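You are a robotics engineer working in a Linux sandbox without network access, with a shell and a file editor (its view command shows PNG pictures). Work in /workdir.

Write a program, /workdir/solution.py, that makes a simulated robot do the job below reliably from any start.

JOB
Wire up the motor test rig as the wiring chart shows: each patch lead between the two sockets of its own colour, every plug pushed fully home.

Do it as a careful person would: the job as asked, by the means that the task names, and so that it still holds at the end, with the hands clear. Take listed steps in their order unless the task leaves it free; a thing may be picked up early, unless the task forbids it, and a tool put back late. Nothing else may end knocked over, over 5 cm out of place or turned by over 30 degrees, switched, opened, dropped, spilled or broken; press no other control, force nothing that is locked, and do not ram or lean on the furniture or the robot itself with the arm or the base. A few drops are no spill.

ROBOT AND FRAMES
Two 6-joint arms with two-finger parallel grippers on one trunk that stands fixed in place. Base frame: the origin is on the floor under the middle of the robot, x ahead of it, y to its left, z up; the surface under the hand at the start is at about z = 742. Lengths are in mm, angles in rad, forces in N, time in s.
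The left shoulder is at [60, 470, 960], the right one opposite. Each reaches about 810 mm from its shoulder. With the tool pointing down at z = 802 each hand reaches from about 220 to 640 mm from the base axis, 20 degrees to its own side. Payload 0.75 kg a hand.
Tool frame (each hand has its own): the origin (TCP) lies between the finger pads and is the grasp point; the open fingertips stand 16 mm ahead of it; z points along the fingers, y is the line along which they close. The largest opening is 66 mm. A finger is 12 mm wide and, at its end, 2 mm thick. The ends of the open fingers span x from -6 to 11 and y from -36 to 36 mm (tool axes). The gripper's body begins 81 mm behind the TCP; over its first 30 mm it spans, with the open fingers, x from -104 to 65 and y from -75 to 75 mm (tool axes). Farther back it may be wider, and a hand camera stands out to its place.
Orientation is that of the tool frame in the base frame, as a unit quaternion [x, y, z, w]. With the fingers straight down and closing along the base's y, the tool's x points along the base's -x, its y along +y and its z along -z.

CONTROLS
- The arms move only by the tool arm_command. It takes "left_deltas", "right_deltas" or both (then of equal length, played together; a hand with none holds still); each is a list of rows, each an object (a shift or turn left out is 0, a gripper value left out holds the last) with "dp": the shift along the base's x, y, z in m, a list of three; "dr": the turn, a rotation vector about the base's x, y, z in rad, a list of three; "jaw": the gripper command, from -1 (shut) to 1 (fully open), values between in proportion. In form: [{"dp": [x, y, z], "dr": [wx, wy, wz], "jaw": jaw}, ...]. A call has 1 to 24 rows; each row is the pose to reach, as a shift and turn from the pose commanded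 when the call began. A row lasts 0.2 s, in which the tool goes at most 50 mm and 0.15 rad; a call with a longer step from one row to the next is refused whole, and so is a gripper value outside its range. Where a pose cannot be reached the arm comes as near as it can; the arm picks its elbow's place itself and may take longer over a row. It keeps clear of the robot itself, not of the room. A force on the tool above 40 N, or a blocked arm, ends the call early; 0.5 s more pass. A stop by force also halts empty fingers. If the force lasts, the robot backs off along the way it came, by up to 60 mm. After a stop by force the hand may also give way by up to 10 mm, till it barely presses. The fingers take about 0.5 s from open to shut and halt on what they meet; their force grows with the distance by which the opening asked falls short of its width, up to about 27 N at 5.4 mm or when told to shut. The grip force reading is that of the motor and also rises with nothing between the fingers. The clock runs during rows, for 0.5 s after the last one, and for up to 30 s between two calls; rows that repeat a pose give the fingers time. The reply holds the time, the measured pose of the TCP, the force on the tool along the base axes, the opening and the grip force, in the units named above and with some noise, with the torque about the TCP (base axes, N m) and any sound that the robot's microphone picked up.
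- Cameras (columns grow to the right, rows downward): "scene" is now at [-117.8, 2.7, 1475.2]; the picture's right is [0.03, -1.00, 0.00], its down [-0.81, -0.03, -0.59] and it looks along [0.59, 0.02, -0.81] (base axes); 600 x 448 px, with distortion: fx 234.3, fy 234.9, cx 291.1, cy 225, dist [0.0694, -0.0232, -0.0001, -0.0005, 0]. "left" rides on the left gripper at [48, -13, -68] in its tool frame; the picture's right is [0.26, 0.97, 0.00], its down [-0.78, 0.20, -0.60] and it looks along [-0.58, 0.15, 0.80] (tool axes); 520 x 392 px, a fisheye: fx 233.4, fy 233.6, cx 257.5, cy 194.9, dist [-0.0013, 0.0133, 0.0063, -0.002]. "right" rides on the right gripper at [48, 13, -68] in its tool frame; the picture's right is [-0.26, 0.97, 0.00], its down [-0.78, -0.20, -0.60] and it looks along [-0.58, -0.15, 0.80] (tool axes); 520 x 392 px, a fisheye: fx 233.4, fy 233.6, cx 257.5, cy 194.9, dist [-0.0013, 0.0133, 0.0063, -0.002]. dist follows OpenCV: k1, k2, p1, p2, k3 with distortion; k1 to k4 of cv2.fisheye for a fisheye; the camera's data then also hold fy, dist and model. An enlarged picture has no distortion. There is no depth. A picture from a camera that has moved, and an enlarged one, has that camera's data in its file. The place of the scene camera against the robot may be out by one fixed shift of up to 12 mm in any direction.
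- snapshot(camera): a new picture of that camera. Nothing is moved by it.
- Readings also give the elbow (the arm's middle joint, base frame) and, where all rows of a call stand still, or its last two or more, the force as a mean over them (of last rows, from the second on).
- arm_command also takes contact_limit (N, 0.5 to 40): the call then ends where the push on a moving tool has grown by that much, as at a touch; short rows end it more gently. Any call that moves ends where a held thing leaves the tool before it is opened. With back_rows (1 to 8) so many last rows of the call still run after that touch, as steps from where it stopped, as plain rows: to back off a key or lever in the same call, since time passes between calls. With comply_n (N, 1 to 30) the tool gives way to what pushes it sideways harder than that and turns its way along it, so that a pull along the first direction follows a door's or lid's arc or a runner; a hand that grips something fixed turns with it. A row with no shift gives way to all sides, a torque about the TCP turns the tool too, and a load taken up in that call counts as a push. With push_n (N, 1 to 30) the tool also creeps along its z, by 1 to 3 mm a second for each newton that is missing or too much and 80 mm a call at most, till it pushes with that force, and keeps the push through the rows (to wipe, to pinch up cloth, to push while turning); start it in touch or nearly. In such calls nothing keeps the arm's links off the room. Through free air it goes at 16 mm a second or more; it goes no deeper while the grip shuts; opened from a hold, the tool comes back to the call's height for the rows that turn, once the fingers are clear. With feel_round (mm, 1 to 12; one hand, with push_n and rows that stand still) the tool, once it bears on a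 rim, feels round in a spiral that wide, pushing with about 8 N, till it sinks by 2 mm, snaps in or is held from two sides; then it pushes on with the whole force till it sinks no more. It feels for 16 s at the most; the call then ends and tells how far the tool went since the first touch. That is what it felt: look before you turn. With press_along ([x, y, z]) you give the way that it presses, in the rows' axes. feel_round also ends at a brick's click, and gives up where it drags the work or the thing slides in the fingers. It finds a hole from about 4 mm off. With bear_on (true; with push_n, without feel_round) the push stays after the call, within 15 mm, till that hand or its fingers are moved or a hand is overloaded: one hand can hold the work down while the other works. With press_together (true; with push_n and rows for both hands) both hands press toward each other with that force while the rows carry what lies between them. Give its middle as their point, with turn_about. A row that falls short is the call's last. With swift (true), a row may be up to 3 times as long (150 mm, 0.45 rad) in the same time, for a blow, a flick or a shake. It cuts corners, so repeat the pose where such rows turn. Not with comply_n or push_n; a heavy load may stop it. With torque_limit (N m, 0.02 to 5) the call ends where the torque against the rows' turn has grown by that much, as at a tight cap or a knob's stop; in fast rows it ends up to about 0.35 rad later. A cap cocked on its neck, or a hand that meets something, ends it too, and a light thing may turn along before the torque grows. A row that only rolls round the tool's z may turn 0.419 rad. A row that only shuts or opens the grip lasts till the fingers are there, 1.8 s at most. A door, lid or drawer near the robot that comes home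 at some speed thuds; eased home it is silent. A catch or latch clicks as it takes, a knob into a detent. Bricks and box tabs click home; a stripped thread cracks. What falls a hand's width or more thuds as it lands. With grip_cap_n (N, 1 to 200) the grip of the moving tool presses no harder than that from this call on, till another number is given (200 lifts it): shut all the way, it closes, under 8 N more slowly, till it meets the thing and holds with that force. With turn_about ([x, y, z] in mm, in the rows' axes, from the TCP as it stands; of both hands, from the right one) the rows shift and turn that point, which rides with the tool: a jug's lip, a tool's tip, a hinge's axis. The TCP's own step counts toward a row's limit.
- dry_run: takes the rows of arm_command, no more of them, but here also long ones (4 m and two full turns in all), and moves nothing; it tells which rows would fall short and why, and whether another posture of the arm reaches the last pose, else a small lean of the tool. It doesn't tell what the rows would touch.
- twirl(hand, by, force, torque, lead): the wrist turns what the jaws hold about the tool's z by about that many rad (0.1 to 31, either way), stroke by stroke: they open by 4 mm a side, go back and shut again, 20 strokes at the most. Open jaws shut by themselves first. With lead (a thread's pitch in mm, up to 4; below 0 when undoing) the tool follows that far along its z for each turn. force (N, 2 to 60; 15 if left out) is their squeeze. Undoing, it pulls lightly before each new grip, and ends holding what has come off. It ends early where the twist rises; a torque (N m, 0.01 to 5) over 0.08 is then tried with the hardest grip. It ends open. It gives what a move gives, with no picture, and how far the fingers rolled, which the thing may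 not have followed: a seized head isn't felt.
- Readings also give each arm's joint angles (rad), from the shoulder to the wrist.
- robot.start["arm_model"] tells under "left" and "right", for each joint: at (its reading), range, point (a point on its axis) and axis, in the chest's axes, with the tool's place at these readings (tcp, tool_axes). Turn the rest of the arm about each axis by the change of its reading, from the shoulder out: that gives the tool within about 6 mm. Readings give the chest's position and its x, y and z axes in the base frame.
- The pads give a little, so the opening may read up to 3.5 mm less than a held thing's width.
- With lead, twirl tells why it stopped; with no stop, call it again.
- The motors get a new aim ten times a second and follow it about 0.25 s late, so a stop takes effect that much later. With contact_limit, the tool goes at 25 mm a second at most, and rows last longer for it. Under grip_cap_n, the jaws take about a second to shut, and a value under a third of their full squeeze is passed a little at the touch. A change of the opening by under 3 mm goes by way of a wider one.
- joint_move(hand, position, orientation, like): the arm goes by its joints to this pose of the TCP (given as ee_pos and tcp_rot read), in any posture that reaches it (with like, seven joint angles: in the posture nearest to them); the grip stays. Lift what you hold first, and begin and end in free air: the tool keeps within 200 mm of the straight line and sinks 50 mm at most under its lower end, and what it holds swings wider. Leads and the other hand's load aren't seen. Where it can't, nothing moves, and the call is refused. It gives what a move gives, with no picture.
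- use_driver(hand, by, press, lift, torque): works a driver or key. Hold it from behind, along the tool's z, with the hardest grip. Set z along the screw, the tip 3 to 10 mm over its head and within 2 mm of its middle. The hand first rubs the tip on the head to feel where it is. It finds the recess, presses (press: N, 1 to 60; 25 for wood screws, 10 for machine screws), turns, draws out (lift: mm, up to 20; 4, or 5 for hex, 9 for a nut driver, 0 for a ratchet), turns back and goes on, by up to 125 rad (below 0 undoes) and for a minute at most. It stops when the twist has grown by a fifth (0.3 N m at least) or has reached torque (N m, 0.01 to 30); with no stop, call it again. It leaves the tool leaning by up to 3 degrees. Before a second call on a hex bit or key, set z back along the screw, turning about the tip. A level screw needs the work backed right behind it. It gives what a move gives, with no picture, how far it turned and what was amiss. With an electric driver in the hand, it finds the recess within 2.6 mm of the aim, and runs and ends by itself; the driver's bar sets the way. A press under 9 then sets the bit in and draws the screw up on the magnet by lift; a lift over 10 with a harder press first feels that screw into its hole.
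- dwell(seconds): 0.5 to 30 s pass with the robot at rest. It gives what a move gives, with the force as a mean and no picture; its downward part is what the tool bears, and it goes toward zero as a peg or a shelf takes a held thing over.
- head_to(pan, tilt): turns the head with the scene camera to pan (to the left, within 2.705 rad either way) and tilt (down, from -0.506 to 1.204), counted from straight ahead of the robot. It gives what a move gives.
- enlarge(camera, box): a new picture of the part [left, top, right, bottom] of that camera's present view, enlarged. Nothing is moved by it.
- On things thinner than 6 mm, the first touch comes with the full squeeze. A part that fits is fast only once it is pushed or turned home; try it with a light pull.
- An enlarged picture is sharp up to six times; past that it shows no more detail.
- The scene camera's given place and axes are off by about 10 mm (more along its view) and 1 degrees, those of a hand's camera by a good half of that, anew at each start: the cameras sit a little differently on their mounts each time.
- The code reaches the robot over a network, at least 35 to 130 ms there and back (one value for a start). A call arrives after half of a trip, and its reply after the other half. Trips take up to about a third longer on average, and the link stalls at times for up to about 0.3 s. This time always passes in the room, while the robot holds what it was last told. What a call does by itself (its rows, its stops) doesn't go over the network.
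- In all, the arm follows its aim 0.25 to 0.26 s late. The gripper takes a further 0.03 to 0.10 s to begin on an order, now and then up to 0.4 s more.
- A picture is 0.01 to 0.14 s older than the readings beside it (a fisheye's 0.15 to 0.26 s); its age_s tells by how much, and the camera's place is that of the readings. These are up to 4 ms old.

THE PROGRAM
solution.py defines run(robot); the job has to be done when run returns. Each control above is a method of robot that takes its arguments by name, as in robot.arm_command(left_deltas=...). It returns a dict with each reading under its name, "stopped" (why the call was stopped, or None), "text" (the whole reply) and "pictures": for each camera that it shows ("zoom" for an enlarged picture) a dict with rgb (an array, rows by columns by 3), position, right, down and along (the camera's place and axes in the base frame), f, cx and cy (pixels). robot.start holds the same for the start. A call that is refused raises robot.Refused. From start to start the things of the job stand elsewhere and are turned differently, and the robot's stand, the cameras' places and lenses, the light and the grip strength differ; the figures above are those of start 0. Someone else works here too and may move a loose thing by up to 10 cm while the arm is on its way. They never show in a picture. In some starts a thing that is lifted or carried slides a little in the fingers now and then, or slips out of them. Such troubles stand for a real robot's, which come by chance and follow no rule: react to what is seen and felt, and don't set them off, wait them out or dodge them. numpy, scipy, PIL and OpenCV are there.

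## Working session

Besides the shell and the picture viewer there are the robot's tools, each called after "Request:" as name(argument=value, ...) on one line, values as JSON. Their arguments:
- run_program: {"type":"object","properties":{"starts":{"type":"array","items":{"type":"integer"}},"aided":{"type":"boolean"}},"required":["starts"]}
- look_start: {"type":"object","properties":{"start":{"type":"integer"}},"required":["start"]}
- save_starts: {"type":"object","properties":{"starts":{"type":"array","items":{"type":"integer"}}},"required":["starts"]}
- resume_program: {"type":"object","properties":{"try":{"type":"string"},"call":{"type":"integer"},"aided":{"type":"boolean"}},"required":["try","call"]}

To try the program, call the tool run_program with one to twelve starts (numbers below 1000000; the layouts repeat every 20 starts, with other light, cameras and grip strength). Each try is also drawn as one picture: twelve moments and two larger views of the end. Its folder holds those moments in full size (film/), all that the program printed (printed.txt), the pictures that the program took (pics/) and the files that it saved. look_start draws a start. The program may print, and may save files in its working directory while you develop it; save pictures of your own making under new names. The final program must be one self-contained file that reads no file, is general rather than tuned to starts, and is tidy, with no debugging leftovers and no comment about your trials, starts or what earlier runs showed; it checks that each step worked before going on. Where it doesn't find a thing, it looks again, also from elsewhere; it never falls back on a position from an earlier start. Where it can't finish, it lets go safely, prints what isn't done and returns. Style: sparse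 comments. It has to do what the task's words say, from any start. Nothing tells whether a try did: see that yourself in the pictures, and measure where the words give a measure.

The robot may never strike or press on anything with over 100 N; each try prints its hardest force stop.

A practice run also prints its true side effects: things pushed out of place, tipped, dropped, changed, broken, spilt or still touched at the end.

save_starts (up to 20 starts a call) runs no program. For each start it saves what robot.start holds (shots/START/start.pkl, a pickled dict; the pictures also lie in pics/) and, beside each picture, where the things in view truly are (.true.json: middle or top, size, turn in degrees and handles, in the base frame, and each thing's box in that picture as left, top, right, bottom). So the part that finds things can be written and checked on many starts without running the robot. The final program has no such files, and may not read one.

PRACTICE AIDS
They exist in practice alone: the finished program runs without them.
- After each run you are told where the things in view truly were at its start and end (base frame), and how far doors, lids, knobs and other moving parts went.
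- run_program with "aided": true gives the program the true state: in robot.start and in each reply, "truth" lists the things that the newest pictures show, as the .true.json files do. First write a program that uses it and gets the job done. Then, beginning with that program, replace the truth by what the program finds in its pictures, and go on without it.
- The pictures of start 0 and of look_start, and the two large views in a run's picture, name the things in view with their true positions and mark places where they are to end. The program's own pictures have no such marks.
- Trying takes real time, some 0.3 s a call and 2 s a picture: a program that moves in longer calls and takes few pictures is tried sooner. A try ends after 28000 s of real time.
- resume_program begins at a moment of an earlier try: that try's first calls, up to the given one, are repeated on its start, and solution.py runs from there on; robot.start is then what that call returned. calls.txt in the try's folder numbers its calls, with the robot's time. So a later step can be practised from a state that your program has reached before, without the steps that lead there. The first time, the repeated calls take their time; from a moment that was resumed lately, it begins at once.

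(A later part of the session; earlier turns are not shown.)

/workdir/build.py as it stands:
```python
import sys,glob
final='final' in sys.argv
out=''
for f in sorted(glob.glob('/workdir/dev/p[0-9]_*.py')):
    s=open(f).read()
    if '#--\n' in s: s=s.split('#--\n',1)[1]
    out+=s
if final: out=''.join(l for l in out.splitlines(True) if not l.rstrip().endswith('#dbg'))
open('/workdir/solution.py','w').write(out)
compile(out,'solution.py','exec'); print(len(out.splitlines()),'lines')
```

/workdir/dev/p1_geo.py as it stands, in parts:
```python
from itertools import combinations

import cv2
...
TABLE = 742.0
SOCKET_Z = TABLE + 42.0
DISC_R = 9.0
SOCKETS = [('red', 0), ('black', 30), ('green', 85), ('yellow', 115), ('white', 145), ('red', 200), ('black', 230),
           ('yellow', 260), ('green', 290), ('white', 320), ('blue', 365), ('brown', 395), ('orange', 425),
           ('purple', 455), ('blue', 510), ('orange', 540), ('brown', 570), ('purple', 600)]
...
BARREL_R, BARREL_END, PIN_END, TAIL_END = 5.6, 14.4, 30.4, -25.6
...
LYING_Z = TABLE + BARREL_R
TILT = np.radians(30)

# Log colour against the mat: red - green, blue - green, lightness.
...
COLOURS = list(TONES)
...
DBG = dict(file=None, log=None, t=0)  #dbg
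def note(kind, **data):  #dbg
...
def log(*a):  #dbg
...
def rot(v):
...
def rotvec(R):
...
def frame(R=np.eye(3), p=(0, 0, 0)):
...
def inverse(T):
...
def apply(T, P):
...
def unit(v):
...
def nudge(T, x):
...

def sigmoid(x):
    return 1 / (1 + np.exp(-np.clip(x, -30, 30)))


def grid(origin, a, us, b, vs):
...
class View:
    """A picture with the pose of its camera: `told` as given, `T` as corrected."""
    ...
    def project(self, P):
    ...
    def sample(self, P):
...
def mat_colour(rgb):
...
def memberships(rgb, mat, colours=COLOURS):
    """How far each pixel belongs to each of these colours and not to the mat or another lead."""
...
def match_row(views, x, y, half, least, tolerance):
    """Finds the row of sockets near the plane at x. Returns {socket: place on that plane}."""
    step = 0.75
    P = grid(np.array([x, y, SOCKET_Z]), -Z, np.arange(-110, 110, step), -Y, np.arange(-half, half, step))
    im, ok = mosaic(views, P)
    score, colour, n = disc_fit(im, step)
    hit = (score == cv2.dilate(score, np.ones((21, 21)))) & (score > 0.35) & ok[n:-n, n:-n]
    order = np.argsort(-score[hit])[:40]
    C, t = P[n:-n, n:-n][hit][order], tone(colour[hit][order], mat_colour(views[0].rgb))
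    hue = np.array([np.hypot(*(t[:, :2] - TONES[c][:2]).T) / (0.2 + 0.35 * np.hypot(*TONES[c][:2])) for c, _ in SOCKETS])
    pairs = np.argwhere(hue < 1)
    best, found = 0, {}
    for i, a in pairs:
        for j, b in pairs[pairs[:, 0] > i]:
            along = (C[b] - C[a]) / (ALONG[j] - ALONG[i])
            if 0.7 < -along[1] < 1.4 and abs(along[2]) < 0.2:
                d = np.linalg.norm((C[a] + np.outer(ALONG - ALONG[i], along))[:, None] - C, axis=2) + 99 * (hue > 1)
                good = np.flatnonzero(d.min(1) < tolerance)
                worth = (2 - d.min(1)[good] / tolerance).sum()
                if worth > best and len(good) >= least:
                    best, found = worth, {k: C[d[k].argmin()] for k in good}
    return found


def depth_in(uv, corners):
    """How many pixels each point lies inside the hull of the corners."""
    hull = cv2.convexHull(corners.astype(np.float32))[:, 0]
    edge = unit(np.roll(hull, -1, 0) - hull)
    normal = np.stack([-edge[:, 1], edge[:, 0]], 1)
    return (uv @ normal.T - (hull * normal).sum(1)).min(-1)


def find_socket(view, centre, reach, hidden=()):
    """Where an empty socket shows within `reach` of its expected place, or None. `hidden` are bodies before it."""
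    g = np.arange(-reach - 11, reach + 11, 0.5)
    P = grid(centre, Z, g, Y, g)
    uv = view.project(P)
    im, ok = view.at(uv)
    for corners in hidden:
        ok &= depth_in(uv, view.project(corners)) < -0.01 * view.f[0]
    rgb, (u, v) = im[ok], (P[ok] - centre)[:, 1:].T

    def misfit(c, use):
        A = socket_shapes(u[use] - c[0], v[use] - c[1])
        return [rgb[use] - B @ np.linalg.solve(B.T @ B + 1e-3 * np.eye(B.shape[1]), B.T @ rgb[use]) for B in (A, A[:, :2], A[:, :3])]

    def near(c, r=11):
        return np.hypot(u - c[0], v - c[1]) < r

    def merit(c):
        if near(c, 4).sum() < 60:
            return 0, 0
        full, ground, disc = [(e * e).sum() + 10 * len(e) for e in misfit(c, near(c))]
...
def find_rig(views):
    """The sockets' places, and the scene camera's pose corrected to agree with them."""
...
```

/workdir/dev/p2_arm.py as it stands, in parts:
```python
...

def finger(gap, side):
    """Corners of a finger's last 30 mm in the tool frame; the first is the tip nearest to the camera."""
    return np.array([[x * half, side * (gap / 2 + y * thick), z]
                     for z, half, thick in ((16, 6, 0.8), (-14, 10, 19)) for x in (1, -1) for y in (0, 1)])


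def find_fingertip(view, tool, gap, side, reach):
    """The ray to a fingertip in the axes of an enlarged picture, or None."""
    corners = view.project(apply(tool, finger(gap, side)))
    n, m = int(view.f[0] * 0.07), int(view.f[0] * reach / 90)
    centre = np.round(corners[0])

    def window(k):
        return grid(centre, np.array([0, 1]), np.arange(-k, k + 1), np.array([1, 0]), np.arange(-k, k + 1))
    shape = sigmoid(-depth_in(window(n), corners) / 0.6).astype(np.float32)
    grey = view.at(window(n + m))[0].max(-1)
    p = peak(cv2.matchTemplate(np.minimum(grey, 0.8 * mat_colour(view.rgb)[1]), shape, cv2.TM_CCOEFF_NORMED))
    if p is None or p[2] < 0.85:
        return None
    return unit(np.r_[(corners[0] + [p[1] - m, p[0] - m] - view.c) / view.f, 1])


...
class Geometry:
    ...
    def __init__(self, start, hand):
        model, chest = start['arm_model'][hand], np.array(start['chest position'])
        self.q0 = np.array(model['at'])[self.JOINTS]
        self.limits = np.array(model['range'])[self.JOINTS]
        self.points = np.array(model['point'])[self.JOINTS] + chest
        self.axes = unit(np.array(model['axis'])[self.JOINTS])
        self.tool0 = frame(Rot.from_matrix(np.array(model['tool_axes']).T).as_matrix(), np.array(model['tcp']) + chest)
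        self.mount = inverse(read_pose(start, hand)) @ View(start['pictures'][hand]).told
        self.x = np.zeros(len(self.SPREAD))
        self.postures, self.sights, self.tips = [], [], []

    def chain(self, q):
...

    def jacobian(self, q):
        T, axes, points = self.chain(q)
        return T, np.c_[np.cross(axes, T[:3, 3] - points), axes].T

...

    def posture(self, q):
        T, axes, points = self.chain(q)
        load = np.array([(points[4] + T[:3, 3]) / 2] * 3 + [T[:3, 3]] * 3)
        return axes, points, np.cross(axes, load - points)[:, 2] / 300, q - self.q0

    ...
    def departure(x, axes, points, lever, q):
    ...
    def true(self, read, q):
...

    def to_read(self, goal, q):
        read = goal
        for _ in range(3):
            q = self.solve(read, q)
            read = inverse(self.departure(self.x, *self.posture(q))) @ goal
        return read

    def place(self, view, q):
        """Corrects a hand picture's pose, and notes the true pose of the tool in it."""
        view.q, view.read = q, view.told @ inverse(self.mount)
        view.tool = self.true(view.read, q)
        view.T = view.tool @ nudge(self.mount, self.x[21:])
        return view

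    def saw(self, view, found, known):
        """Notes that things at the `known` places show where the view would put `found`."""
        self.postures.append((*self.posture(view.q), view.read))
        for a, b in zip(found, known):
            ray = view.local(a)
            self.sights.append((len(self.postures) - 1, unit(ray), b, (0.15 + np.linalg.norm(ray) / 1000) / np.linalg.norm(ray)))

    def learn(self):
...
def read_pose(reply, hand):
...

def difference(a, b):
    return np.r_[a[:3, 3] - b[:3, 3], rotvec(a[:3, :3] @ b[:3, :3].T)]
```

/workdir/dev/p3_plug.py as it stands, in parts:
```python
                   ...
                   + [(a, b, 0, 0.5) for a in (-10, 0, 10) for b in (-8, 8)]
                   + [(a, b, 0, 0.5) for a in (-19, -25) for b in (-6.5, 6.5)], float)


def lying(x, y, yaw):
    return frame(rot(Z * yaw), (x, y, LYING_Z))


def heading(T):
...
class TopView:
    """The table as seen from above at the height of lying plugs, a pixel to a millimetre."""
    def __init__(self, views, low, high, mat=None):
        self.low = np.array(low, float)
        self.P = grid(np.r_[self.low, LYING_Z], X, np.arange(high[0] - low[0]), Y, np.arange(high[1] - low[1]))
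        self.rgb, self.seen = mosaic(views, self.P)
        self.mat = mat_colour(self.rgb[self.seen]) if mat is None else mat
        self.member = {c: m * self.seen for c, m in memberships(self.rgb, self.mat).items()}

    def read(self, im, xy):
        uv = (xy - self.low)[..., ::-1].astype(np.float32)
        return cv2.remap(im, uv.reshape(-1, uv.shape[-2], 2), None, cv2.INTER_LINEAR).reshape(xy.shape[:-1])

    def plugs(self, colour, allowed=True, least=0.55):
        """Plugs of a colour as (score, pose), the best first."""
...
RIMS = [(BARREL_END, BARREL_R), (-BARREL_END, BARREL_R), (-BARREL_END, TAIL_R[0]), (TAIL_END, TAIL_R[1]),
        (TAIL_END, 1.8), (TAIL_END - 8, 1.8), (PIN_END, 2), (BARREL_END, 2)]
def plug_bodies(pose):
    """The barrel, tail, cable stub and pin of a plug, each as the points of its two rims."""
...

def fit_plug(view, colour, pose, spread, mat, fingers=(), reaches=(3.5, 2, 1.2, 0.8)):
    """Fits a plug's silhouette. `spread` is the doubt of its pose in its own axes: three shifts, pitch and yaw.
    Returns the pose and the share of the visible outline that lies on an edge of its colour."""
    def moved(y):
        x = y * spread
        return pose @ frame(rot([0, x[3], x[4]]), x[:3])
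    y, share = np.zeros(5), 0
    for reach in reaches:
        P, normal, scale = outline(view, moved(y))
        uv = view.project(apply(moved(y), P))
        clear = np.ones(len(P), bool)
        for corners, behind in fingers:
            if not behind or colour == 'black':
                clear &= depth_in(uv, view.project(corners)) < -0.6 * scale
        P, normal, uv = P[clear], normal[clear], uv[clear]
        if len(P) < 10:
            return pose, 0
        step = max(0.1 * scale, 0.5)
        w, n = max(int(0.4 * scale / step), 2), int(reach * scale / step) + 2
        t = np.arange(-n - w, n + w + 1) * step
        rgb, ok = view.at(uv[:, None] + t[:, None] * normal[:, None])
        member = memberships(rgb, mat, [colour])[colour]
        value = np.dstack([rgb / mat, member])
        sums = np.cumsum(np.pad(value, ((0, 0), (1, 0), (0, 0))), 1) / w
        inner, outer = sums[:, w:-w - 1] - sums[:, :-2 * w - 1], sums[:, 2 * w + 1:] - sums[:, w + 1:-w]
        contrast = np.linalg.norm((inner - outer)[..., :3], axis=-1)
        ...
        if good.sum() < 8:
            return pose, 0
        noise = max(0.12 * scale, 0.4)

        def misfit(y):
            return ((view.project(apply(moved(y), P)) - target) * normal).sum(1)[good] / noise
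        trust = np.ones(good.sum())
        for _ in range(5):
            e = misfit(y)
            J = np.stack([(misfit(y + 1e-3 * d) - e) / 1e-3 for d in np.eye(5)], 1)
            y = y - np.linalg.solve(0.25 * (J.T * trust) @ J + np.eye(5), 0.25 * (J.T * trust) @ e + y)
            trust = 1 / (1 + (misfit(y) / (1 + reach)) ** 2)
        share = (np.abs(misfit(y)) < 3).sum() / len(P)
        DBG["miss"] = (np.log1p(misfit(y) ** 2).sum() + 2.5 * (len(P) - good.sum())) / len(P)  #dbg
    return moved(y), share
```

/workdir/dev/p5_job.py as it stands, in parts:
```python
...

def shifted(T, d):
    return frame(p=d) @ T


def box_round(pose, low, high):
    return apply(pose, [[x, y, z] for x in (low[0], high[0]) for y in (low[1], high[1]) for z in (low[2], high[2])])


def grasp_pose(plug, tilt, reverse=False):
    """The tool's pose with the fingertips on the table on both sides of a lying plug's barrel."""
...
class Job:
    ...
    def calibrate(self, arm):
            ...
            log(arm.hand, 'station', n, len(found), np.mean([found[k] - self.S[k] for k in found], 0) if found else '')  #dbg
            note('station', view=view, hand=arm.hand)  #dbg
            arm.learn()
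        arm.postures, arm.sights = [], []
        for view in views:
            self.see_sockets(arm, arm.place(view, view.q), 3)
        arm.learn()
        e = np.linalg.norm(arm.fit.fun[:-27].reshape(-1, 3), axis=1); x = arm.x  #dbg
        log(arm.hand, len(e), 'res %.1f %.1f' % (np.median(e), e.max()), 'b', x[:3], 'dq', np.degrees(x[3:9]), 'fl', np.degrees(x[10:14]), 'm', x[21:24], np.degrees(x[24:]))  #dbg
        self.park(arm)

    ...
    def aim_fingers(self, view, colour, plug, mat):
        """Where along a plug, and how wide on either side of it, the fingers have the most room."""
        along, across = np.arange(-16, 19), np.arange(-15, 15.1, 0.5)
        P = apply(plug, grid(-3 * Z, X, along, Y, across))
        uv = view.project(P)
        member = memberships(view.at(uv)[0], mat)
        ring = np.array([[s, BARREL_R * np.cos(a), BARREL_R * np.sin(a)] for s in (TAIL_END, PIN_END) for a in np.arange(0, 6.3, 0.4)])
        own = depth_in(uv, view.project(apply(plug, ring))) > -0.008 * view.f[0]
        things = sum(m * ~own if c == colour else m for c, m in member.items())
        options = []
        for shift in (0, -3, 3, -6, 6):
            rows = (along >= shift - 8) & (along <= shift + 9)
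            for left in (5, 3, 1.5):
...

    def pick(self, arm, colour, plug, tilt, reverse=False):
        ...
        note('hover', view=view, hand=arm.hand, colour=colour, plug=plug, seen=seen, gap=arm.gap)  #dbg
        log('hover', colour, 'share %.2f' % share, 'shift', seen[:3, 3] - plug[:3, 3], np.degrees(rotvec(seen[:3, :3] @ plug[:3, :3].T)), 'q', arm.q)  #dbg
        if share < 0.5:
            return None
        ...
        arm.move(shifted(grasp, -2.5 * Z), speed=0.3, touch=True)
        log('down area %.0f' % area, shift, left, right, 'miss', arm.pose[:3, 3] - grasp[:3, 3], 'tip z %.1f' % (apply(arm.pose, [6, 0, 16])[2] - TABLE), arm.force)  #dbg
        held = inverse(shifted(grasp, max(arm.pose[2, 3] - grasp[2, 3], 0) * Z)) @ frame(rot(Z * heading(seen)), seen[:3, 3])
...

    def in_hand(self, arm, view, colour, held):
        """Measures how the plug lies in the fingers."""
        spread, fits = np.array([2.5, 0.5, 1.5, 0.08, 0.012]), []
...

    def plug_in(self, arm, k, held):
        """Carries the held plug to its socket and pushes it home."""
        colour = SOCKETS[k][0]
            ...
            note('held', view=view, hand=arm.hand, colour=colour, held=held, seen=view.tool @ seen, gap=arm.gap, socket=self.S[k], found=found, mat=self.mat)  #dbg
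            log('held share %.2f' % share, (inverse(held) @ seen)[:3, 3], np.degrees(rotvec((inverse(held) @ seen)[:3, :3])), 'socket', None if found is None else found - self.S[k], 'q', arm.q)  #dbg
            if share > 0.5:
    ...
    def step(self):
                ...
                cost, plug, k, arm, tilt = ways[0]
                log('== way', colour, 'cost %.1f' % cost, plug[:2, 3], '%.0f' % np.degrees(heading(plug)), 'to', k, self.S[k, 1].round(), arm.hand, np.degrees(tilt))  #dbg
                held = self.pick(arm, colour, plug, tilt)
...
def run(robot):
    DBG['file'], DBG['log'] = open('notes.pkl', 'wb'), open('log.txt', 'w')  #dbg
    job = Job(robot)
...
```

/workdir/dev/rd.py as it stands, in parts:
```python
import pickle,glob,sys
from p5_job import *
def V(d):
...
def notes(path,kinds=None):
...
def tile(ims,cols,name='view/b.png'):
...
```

View /workdir/view/b.png

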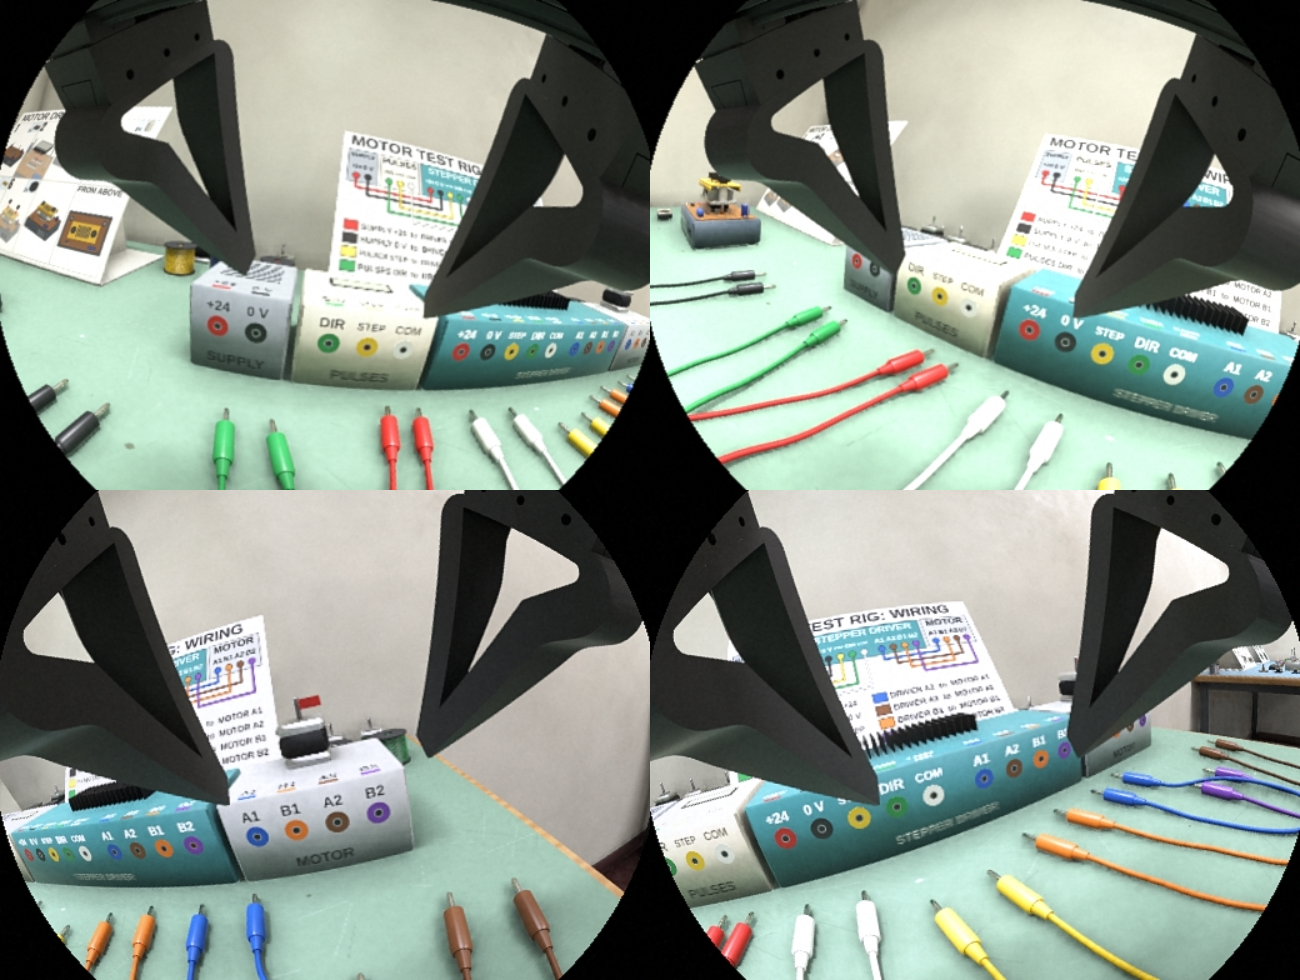

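View /workdir/runs/012_start0/film.png

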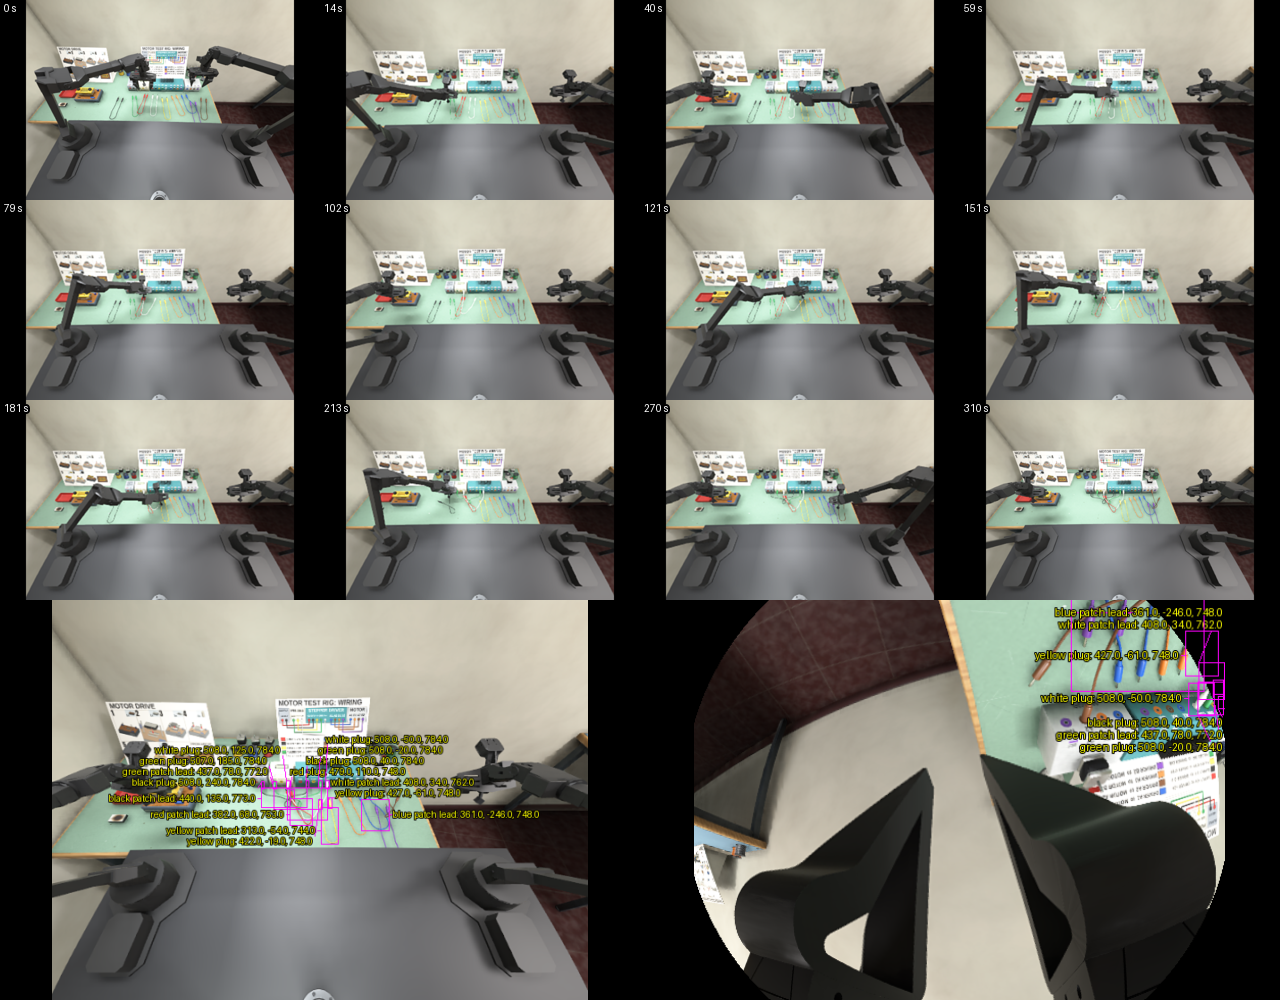

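```bash
cd /workdir && cat > dev/t3.py <<'E'
import sys,json; sys.path.insert(0,'dev')
from rd import *
L=list(notes('runs/012_start0',('station','look')))
S=[d for k,t,d in L if k=='look'][0]['S']
vs=[d['view'] for k,t,d in L if k=='station']
ims=[]
for v in (vs[5],vs[8],vs[9]):
  for dx in (25,45,65):
    P=grid(np.array([S[0,0]+dx,S[0,1]-480,920]),-Z,np.arange(0,130,0.4),-Y,np.arange(0,160,0.4))
    im=v.sample(P)[0].astype(np.uint8).copy()
    for z in range(800,920,20): cv2.putText(im,'-%d'%z,(0,int((920-z)/0.4)+4),0,0.4,(255,0,255),1)
    for y in range(500,640,20): cv2.putText(im,'|%d'%y,(int((y-480)/0.4),320),0,0.4,(255,0,255),1)
    cv2.putText(im,'dx %d'%dx,(200,15),0,0.5,(255,0,255),1)
    ims.append(im)
tile(ims,3)
E
python3 dev/t3.py
```

```text
(no output)
```

View /workdir/view/b.png

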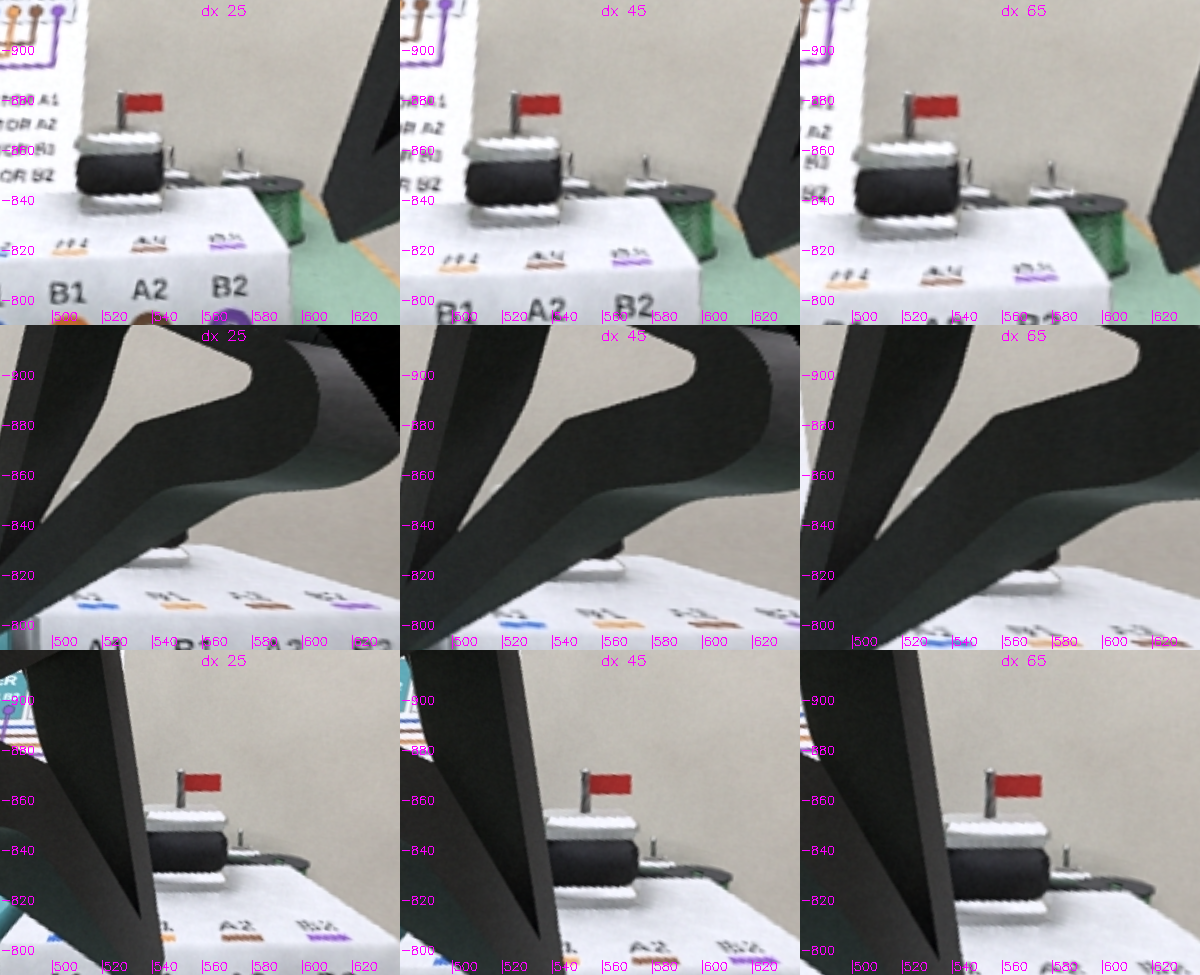

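```bash
cd /workdir && cp -r dev /tmp/dev_bak_012_$$ 2>/dev/null; mkdir -p dev/old && cp dev/p[0-9]_*.py dev/old/ && python3 - <<'E'
import sys; sys.path.insert(0,'dev')
from rd import *
seen=set()
for k,t,d in notes('runs/012_start3',('move',)):
    r=d['reply']
    if ('snap' in r['text'] and 's' not in seen): seen.add('s'); print(r['text']); print(list(r))
    if r['stopped']: print(r['text'][:600])
E
rm -rf /tmp/dev_bak_012_*
```

```text
clock: 93.9
left_ee_pos: [511.0, 149.2, 792.8]
left_tcp_rot: [-0.058, 0.968, -0.002, 0.245]
left_wrist_force: [-14.2, 1.6, -0.6]
left_mean force: [-15.3, 3.08, -0.76]
left_ft_torque: [-0.06, 0.3, 0.02]
left_finger_gap: 10.0
left_gripper_force: 25.4
left_joint angles: [0.74, 0.716, 0.0, 1.494, -0.586, 0.656, 1.279]
left_elbow: [239.0, 307.0, 1147.1]
right_ee_pos: [326.4, -469.3, 953.0]
right_tcp_rot: [0.044, 0.961, 0.017, 0.274]
right_wrist_force: [1.0, 0.3, -0.9]
right_mean force: [1.37, 0.45, -0.14]
right_ft_torque: [0.01, -0.01, -0.01]
right_finger_gap: 21.4
right_gripper_force: 0.1
right_joint angles: [-0.007, -0.574, 0.0, 2.562, 0.023, 0.6, 0.068]
right_elbow: [-52.8, -469.0, 1243.9]
left joints allow a turn about the tool's z of: [4.363, -1.745]
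chest position: [-0.2, 0.1, 959.9]
chest axes: [[1.0, 0.0, 0.0002], [0.0, 1.0, 0.0], [-0.0002, 0.0, 1.0]]
head pan, tilt: [-0.002, 0.918]
heard: snap
['stopped', 'text', 'clock', 'left_ee_pos', 'left_tcp_rot', 'left_wrist_force', 'left_mean force', 'left_ft_torque', 'left_finger_gap', 'left_gripper_force', 'left_joint angles', 'left_elbow', 'right_ee_pos', 'right_tcp_rot', 'right_wrist_force', 'right_mean force', 'right_ft_torque', 'right_finger_gap', 'right_gripper_force', 'right_joint angles', 'right_elbow', "left joints allow a turn about the tool's z of", 'chest position', 'chest axes', 'head pan, tilt', 'heard']
clock: 277.8
left_ee_pos: [327.5, 497.5, 948.0]
left_tcp_rot: [-0.061, 0.968, -0.023, 0.241]
left_wrist_force: [0.4, -0.6, 0.6]
left_ft_torque: [0.01, 0.01, 0.03]
left_finger_gap: 21.1
left_gripper_force: 0.1
left_joint angles: [-0.175, -0.515, 0.0, 2.519, 0.157, 0.667, -0.15]
left_elbow: [-34.0, 453.0, 1251.0]
right_ee_pos: [428.5, -187.0, 829.5]
right_tcp_rot: [0.061, 0.966, -0.004, 0.251]
right_wrist_force: [-2.9, -3.3, 1.7]
right_ft_torque: [-0.01, 0.0, 0.04]
right_finger_gap: 0.0
right_gripper_force: 19.2
right_joint angles: [0.82, 0.426, 0.0, 1.895, 2.419, -0.613, -1.639]
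right_elbow: [1
```

```bash
cd /workdir && python3 - <<'E'
import sys,glob; sys.path.insert(0,'dev')
from rd import *
from collections import Counter
C=Counter()
for run in glob.glob('runs/012*')+glob.glob('runs/009*'):
    flips=0;n=0
    for k,t,d in notes(run,('move',)):
        r=d['reply']; C[repr(r.get('heard'))]+=1; n+=1; flips+=d['q'][4]<0 or abs(d['q'][3])>2.4
        if r['stopped']: C[r['stopped'][:200]]+=1
    print(run,n,flips)
for k,v in C.items(): print(v,k)
E
```

```text
runs/012_start4 148 1
runs/012_start3 119 33
runs/012_start1 140 1
runs/012_start0 130 1Traceback (most recent call last):
  File "<stdin>", line 8, in <module>
KeyError: 'q'
```

```bash
cd /workdir && python3 - <<'E'
import sys,glob; sys.path.insert(0,'dev')
from rd import *
from collections import Counter
C=Counter()
for run in glob.glob('runs/012*')+glob.glob('runs/009*'):
    for k,t,d in notes(run,('move',)):
        r=d['reply']; C[repr(r.get('heard'))]+=1
        if r['stopped']: C[r['stopped'][:260]]+=1
for k,v in C.items(): print(v,k)
E
```

```text
1510 None
76 'snap'
1 stopped in row 8 (right hand): the held thing left the tool; the commanded pose is now the measured one
37 stopped in row 3 (left hand): it sank and bears again, or is held from two sides; the commanded pose is now the measured one
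3 stopped in row 3 (left hand): the force on the tool passed its limit at 40 N (the readings are from after the stop); the commanded pose is now the measured one
42 stopped in row 3 (right hand): it sank and bears again, or is held from two sides; the commanded pose is now the measured one
1 stopped in row 5 (right hand): the held thing left the tool; the commanded pose is now the measured one
1 stopped in row 3 (left hand): the arm was blocked; the commanded pose is now the measured one
3 stopped in row 3 (right hand): the arm was blocked; the commanded pose is now the measured one
1 stopped in row 7 (left hand): the force on the tool passed its limit at 40 N (the readings are from after the stop); the commanded pose is now the measured one
```

```bash
cd /workdir && python3 - <<'E'
import re
def sub(path,a,b,n=1):
    s=open(path).read(); assert s.count(a)>=1,(path,a); open(path,'w').write(s.replace(a,b) if n==0 else s.replace(a,b,n))
p='dev/p1_geo.py'
sub(p,"from itertools import combinations\n","from collections import Counter, namedtuple\nfrom itertools import combinations, product\n")
sub(p,"TILT = np.radians(30)\n","CABLE = 330.0\n")
sub(p,"def sigmoid(x):",'''def shifted(T, d):
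    return frame(p=d) @ T


def difference(a, b):
    return np.r_[a[:3, 3] - b[:3, 3], rotvec(a[:3, :3] @ b[:3, :3].T)]


def sigmoid(x):''')
p='dev/p2_arm.py'
s=open(p).read()
a=s.index('def finger('); b=s.index('def find_fingertip')
s=s[:a]+'''def finger(gap, side, length=30):
    """Corners of the last part of a finger in the tool frame; the first is the tip nearest to the camera."""
    return np.array([[x * (6 + 0.133 * s), side * (gap / 2 + y * (0.8 + 0.607 * s)), 16 - s]
                     for s in (0, length) for x in (1, -1) for y in (0, 1)])


def fingertips(gap):
    return np.array([finger(gap, side)[0] for side in (1, -1)])


'''+s[b:]
a=s.index('    def jacobian('); b=s.index('    def posture(')
s=s[:a]+'''    def angles(self, read):
        """The joint angles for a pose, with the elbow up and the wrist bent forward."""
        d = apply(read, self.wrist) - self.points[1]
        reach, lean, yaw = np.linalg.norm(d), np.arctan2(np.hypot(d[0], d[1]), d[2]), np.arctan2(d[1], d[0])
        up, down = np.arccos(np.clip((self.links ** 2 + reach ** 2 - self.links[::-1] ** 2) / (2 * self.links * reach), -1, 1))
        M = (rot(Z * yaw) @ rot(Y * (lean + down))).T @ read[:3, :3]
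        return self.signs * [yaw, lean - up - self.crook, up + down + self.crook,
                             np.arctan2(M[1, 2], M[0, 2]), np.arccos(np.clip(M[2, 2], -1, 1)), np.arctan2(M[2, 1], -M[2, 0])]

    def strain(self, goal):
        """The cost of a true pose near full stretch or a straight wrist; infinite where the arm mustn't go."""
        read = self.to_read(goal, 1)
        q, reach = np.abs(self.angles(read)), np.linalg.norm(apply(read, self.wrist) - self.points[1])
        x, _, z = apply(goal, self.wrist)
        if not (200 < reach < 588 and 0.25 < q[4] < 2.05 and q[3] < 2.3 and q[5] < 2.8) or (x < 185 and z < 960):
            return np.inf
        return max(reach - 545, 0) / 30 + max(0.45 - q[4], 0) * 5

'''+s[b:]
a=s.index('    def to_read('); b=s.index('    def place(')
s=s[:a]+'''    def to_read(self, goal, rounds=3):
        read = goal
        for _ in range(rounds):
            read = inverse(self.departure(self.x, *self.posture(self.angles(read)))) @ goal
        return read

'''+s[b:]
s=s.replace("        self.limits = np.array(model['range'])[self.JOINTS]\n","")
s=s.replace("        self.mount = inverse(","""        self.wrist = apply(inverse(self.tool0), self.points[4])
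        _, axes, points = self.chain(np.zeros(6))
        upper, fore = points[2] - points[1], points[4] - points[2]
        self.signs, self.links = np.round(axes.sum(1)), np.linalg.norm([upper, fore], axis=1)
        self.crook = np.arctan2(upper[0], upper[2])
        self.mount = inverse(""")
s=s[:s.index('\n\ndef difference(')]
open(p,'w').write(s)

p='dev/p3_plug.py'
sub(p,"def lying(x, y, yaw):","Fit = namedtuple('Fit', 'pose share misfit')\n\n\ndef lying(x, y, yaw):")
sub(p,"(-6.5, 6.5)], float)\n\n\nFit","(-6.5, 6.5)], float)\nFit")
sub(p,"            return pose, 0\n","            return Fit(pose, 0, np.inf)\n",0)
sub(p,"    y, share = np.zeros(5), 0\n","    y = np.zeros(5)\n")
s=open(p).read()
a=s.index("        share = (np.abs(misfit(y))")
s=s[:a]+'''    e = misfit(y)
    return Fit(moved(y), (np.abs(e) < 3).sum() / len(P), (np.log1p(e * e).sum() + 2.5 * (len(P) - len(e))) / len(P))
'''
s=s.replace('''Returns the pose and the share of the visible outline that lies on an edge of its colour."""''','''`covers` are bodies that hide it, or only blend with a black plug if marked as behind it.
    The share is that of the visible outline which lies on an edge of its colour."""''')
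s=s.replace("mat, fingers=(), reaches","mat, covers=(), reaches").replace("for corners, behind in fingers:","for corners, behind in covers:")
s=s.replace('''        self.member = {c: m * self.seen for c, m in memberships(self.rgb, self.mat).items()}
''','''        self.member = {c: m * self.seen for c, m in memberships(self.rgb, self.mat).items()}
        self.views = views

    def best_view(self, point):
        return min(self.views, key=lambda v: np.abs(v.project(point) / v.rgb.shape[1::-1] - 0.5).max())
''')
s=s.replace('''        return found


RIMS''','''        return found

    def covered(self, pose, along, across):
        """The share of a patch, given in a lying pose's axes, that each colour covers."""
        xy = apply(pose, grid(np.zeros(3), X, along, Y, across))[..., :2]
        return {c: self.read(m, xy).mean() for c, m in self.member.items()}

    def follow(self, colour, xy, yaw):
        """Follows a cable in steps of 4 mm. Returns lying poses that point the way that it goes on."""
        path, turns = [], np.linspace(-0.6, 0.6, 13)
        while len(path) < CABLE / 4:
            ways = np.c_[np.cos(yaw + turns), np.sin(yaw + turns)]
            score = self.read(self.member[colour], xy + np.arange(3, 18, 2)[:, None] * ways[:, None]) @ np.linspace(0.2, 0.05, 8)
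            best = np.argmax(score - 0.2 * turns ** 2)
            if score[best] < 0.12:
                break
            xy, yaw = xy + 4 * ways[best], yaw + turns[best]
            path.append(lying(*xy, yaw))
        return path

    def crossings(self, upper, lower):
        """The area over which one cable lies across another."""
        cut = 0
        for a in np.arange(0, np.pi, np.pi / 10):
            xy = self.P[self.member[upper] > 0.5, None, :2] + np.outer([-13, -7, 7, 13], [np.cos(a), np.sin(a)])
            if 0 < len(xy) < 30000:
                cut = np.maximum(cut, self.read(self.member[lower], xy).min(1))
        return np.sum(cut > 0.4)


RIMS''')
open(p,'w').write(s)
E
cat > dev/p4_hand.py <<'E'
from p3_plug import *
#--


def attitude(yaw, tilt):
    """Fingers down and leaning forward by `tilt` degrees."""
    return rot(Z * yaw) @ rot(-Y * np.radians(tilt)) @ np.diag([-1.0, 1, -1])


def enlarge(robot, camera, lens, pose, points, margin=0):
    lens.T = pose
    uv, size = lens.project(np.asarray(points, float)), np.array(lens.rgb.shape[1::-1])
    low, high = np.clip(uv.min(0) - margin, 0, size - 40), np.clip(uv.max(0) + margin, 40, size)
    box = [int(v) for v in (*low, *np.maximum(high, low + 40))]
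    return View(robot.enlarge(camera=camera, box=box)['pictures']['zoom'])


class Arm(Geometry):
    """Moves a hand to true poses, making up for the sag and the friction of its joints."""
    STIFFNESS = np.array([74, 230, 230, 40, 72, 14]) * 1000.0

    def __init__(self, robot, hand):
        super().__init__(robot.start, hand)
        self.robot, self.hand, self.side = robot, hand, 1 if hand == 'left' else -1
        self.lens = View(robot.start['pictures'][hand])
        self.snapped = False
        self.update(robot.start)
        self.start_afresh()

    def update(self, reply):
        self.read = read_pose(reply, self.hand)
        self.q = np.array(reply[self.hand + '_joint angles'])[self.JOINTS]
        self.gap = reply[self.hand + '_finger_gap']
        self.snapped |= 'snap' in str(reply.get('heard'))
        self.force = np.array(reply.get(self.hand + '_mean force') or reply[self.hand + '_wrist_force'])  #dbg
        DBG['t'] = reply['clock']  #dbg

    def start_afresh(self):
        self.slack, self.load = np.zeros(6), np.zeros(6)
        self.aim = self.command(self.read)

    @property
    def pose(self):
        return self.true(self.read, self.q)

    def play(self, q):
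        """Half the width of the band in which friction holds each joint."""
        _, axes, points = self.chain(q)
        return np.array([5, 2.5 - 0.023 * np.cross(axes[1], points[4] - points[1])[2], 6.3, 1.2, 1.4, 4]) / 1000

    def command(self, read, load=np.zeros(6)):
        """The command that holds the tool at this reading while it exerts a force and a torque."""
        q = self.angles(read)
        T, axes, points = self.chain(q)
        elbow, wrist, tool = (np.cross(axes, c - points)[:, 2] / 1e6 for c in (points[2], points[4], T[:3, 3]))
        sag = np.array([0, 75 * elbow[1] - 46 * wrist[1] + 46 * tool[1], 46 * wrist[2] + 2 * tool[2], 55 * tool[3], 62 * tool[4], 0])
        give = np.c_[np.cross(axes, T[:3, 3] - points), axes] @ load / self.STIFFNESS
        return nudge(read, difference(self.chain(q + sag + self.slack * self.play(q) + give)[0], T))

    def line(self, a, b, speed, least):
        """Rows along a straight line. Where the wrist swings far, the hand turns as its joints would by themselves."""
        d, qa, qb = difference(b, a), self.angles(a), self.angles(b)

        def at(share):
            T = nudge(a, d * share)
            return frame(self.chain(qa + share * (qb - qa))[0][:3, :3], T[:3, 3]) if np.abs(qb - qa)[3:].max() > 0.7 else T
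        turn = max(np.linalg.norm(difference(at(s + 0.125), at(s))[3:]) for s in np.arange(0, 1, 0.125)) * 8
        size = max(np.linalg.norm(d[:3]) / 34, turn / 0.1, least) / speed
        steps = np.r_[0.5, np.ones(int(size)), 0.5, 0.2] if size > 1 else np.ones(2)
        return [at(share) for share in np.cumsum(steps) / steps.sum()]

    def move(self, *goals, gap=None, speed=1.0, rest=1, touch=False, load=np.zeros(6)):
        """Goes through the goals, taking up a load on the way. Returns whether it got through without a stop."""
        path, aims = [self.read], []
        for goal in goals:
            path += self.line(path[-1], self.to_read(goal), speed, np.abs(load - self.load)[:3].max() / 6)
        q = np.array([self.angles(T) for T in path])
        for T, step, now in zip(path[1:], np.diff(q, axis=0), np.linspace(self.load, load, len(path))[1:]):
            self.slack = np.clip(self.slack + np.clip(step / 6e-4, -1, 1), -1, 1)
            aims.append(self.command(T, now))
        self.load = load
        aims += aims[-1:] * rest
        for first in range(0, len(aims), 24):
            rows = [dict(dp=list(d[:3] / 1000), dr=list(d[3:])) for d in (difference(a, self.aim) for a in aims[first:first + 24])]
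            if gap is not None:
                rows[0]['jaw'] = gap / 33 - 1
            reply = self.robot.arm_command(**{self.hand + '_deltas': rows})
            self.update(reply)
            self.aim = aims[first + len(rows) - 1]
            note('move', hand=self.hand, goal=path[-1], read=self.read, q=self.q, slack=self.slack, rows=rows, reply=reply)  #dbg
            if reply['stopped']:
                log('STOP', reply['stopped'])  #dbg
                self.start_afresh()
                self.aim = self.read
                return False
        if not touch:
            if np.linalg.norm(difference(path[-1], path[0])[:3]) < 45:
                self.slack = np.clip(self.slack + (q[-1] - self.angles(self.read)) / self.play(q[-1]), -1, 1)
            self.aim = self.command(self.read)
        return True

    def settle(self, goal, tolerance):
        """Corrects until the fingertips are within a tolerance of the goal's, for each of the tool's axes."""
        for _ in range(3):
            miss = apply(inverse(goal) @ self.pose, 14 * Z) - 14 * Z
            log('  settle', miss)  #dbg
            if (np.abs(miss) < tolerance).all():
                break
            self.move(goal)

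    def unwind(self):
        """Turns the wrist back if it has flipped over."""
        q = self.angles(self.read)
        if np.abs(q - self.q).max() > 1:
            log('UNWIND', self.q)  #dbg
            self.update(self.robot.joint_move(hand=self.hand, position=list(self.read[:3, 3]), like=list(np.insert(q, 2, 0)),
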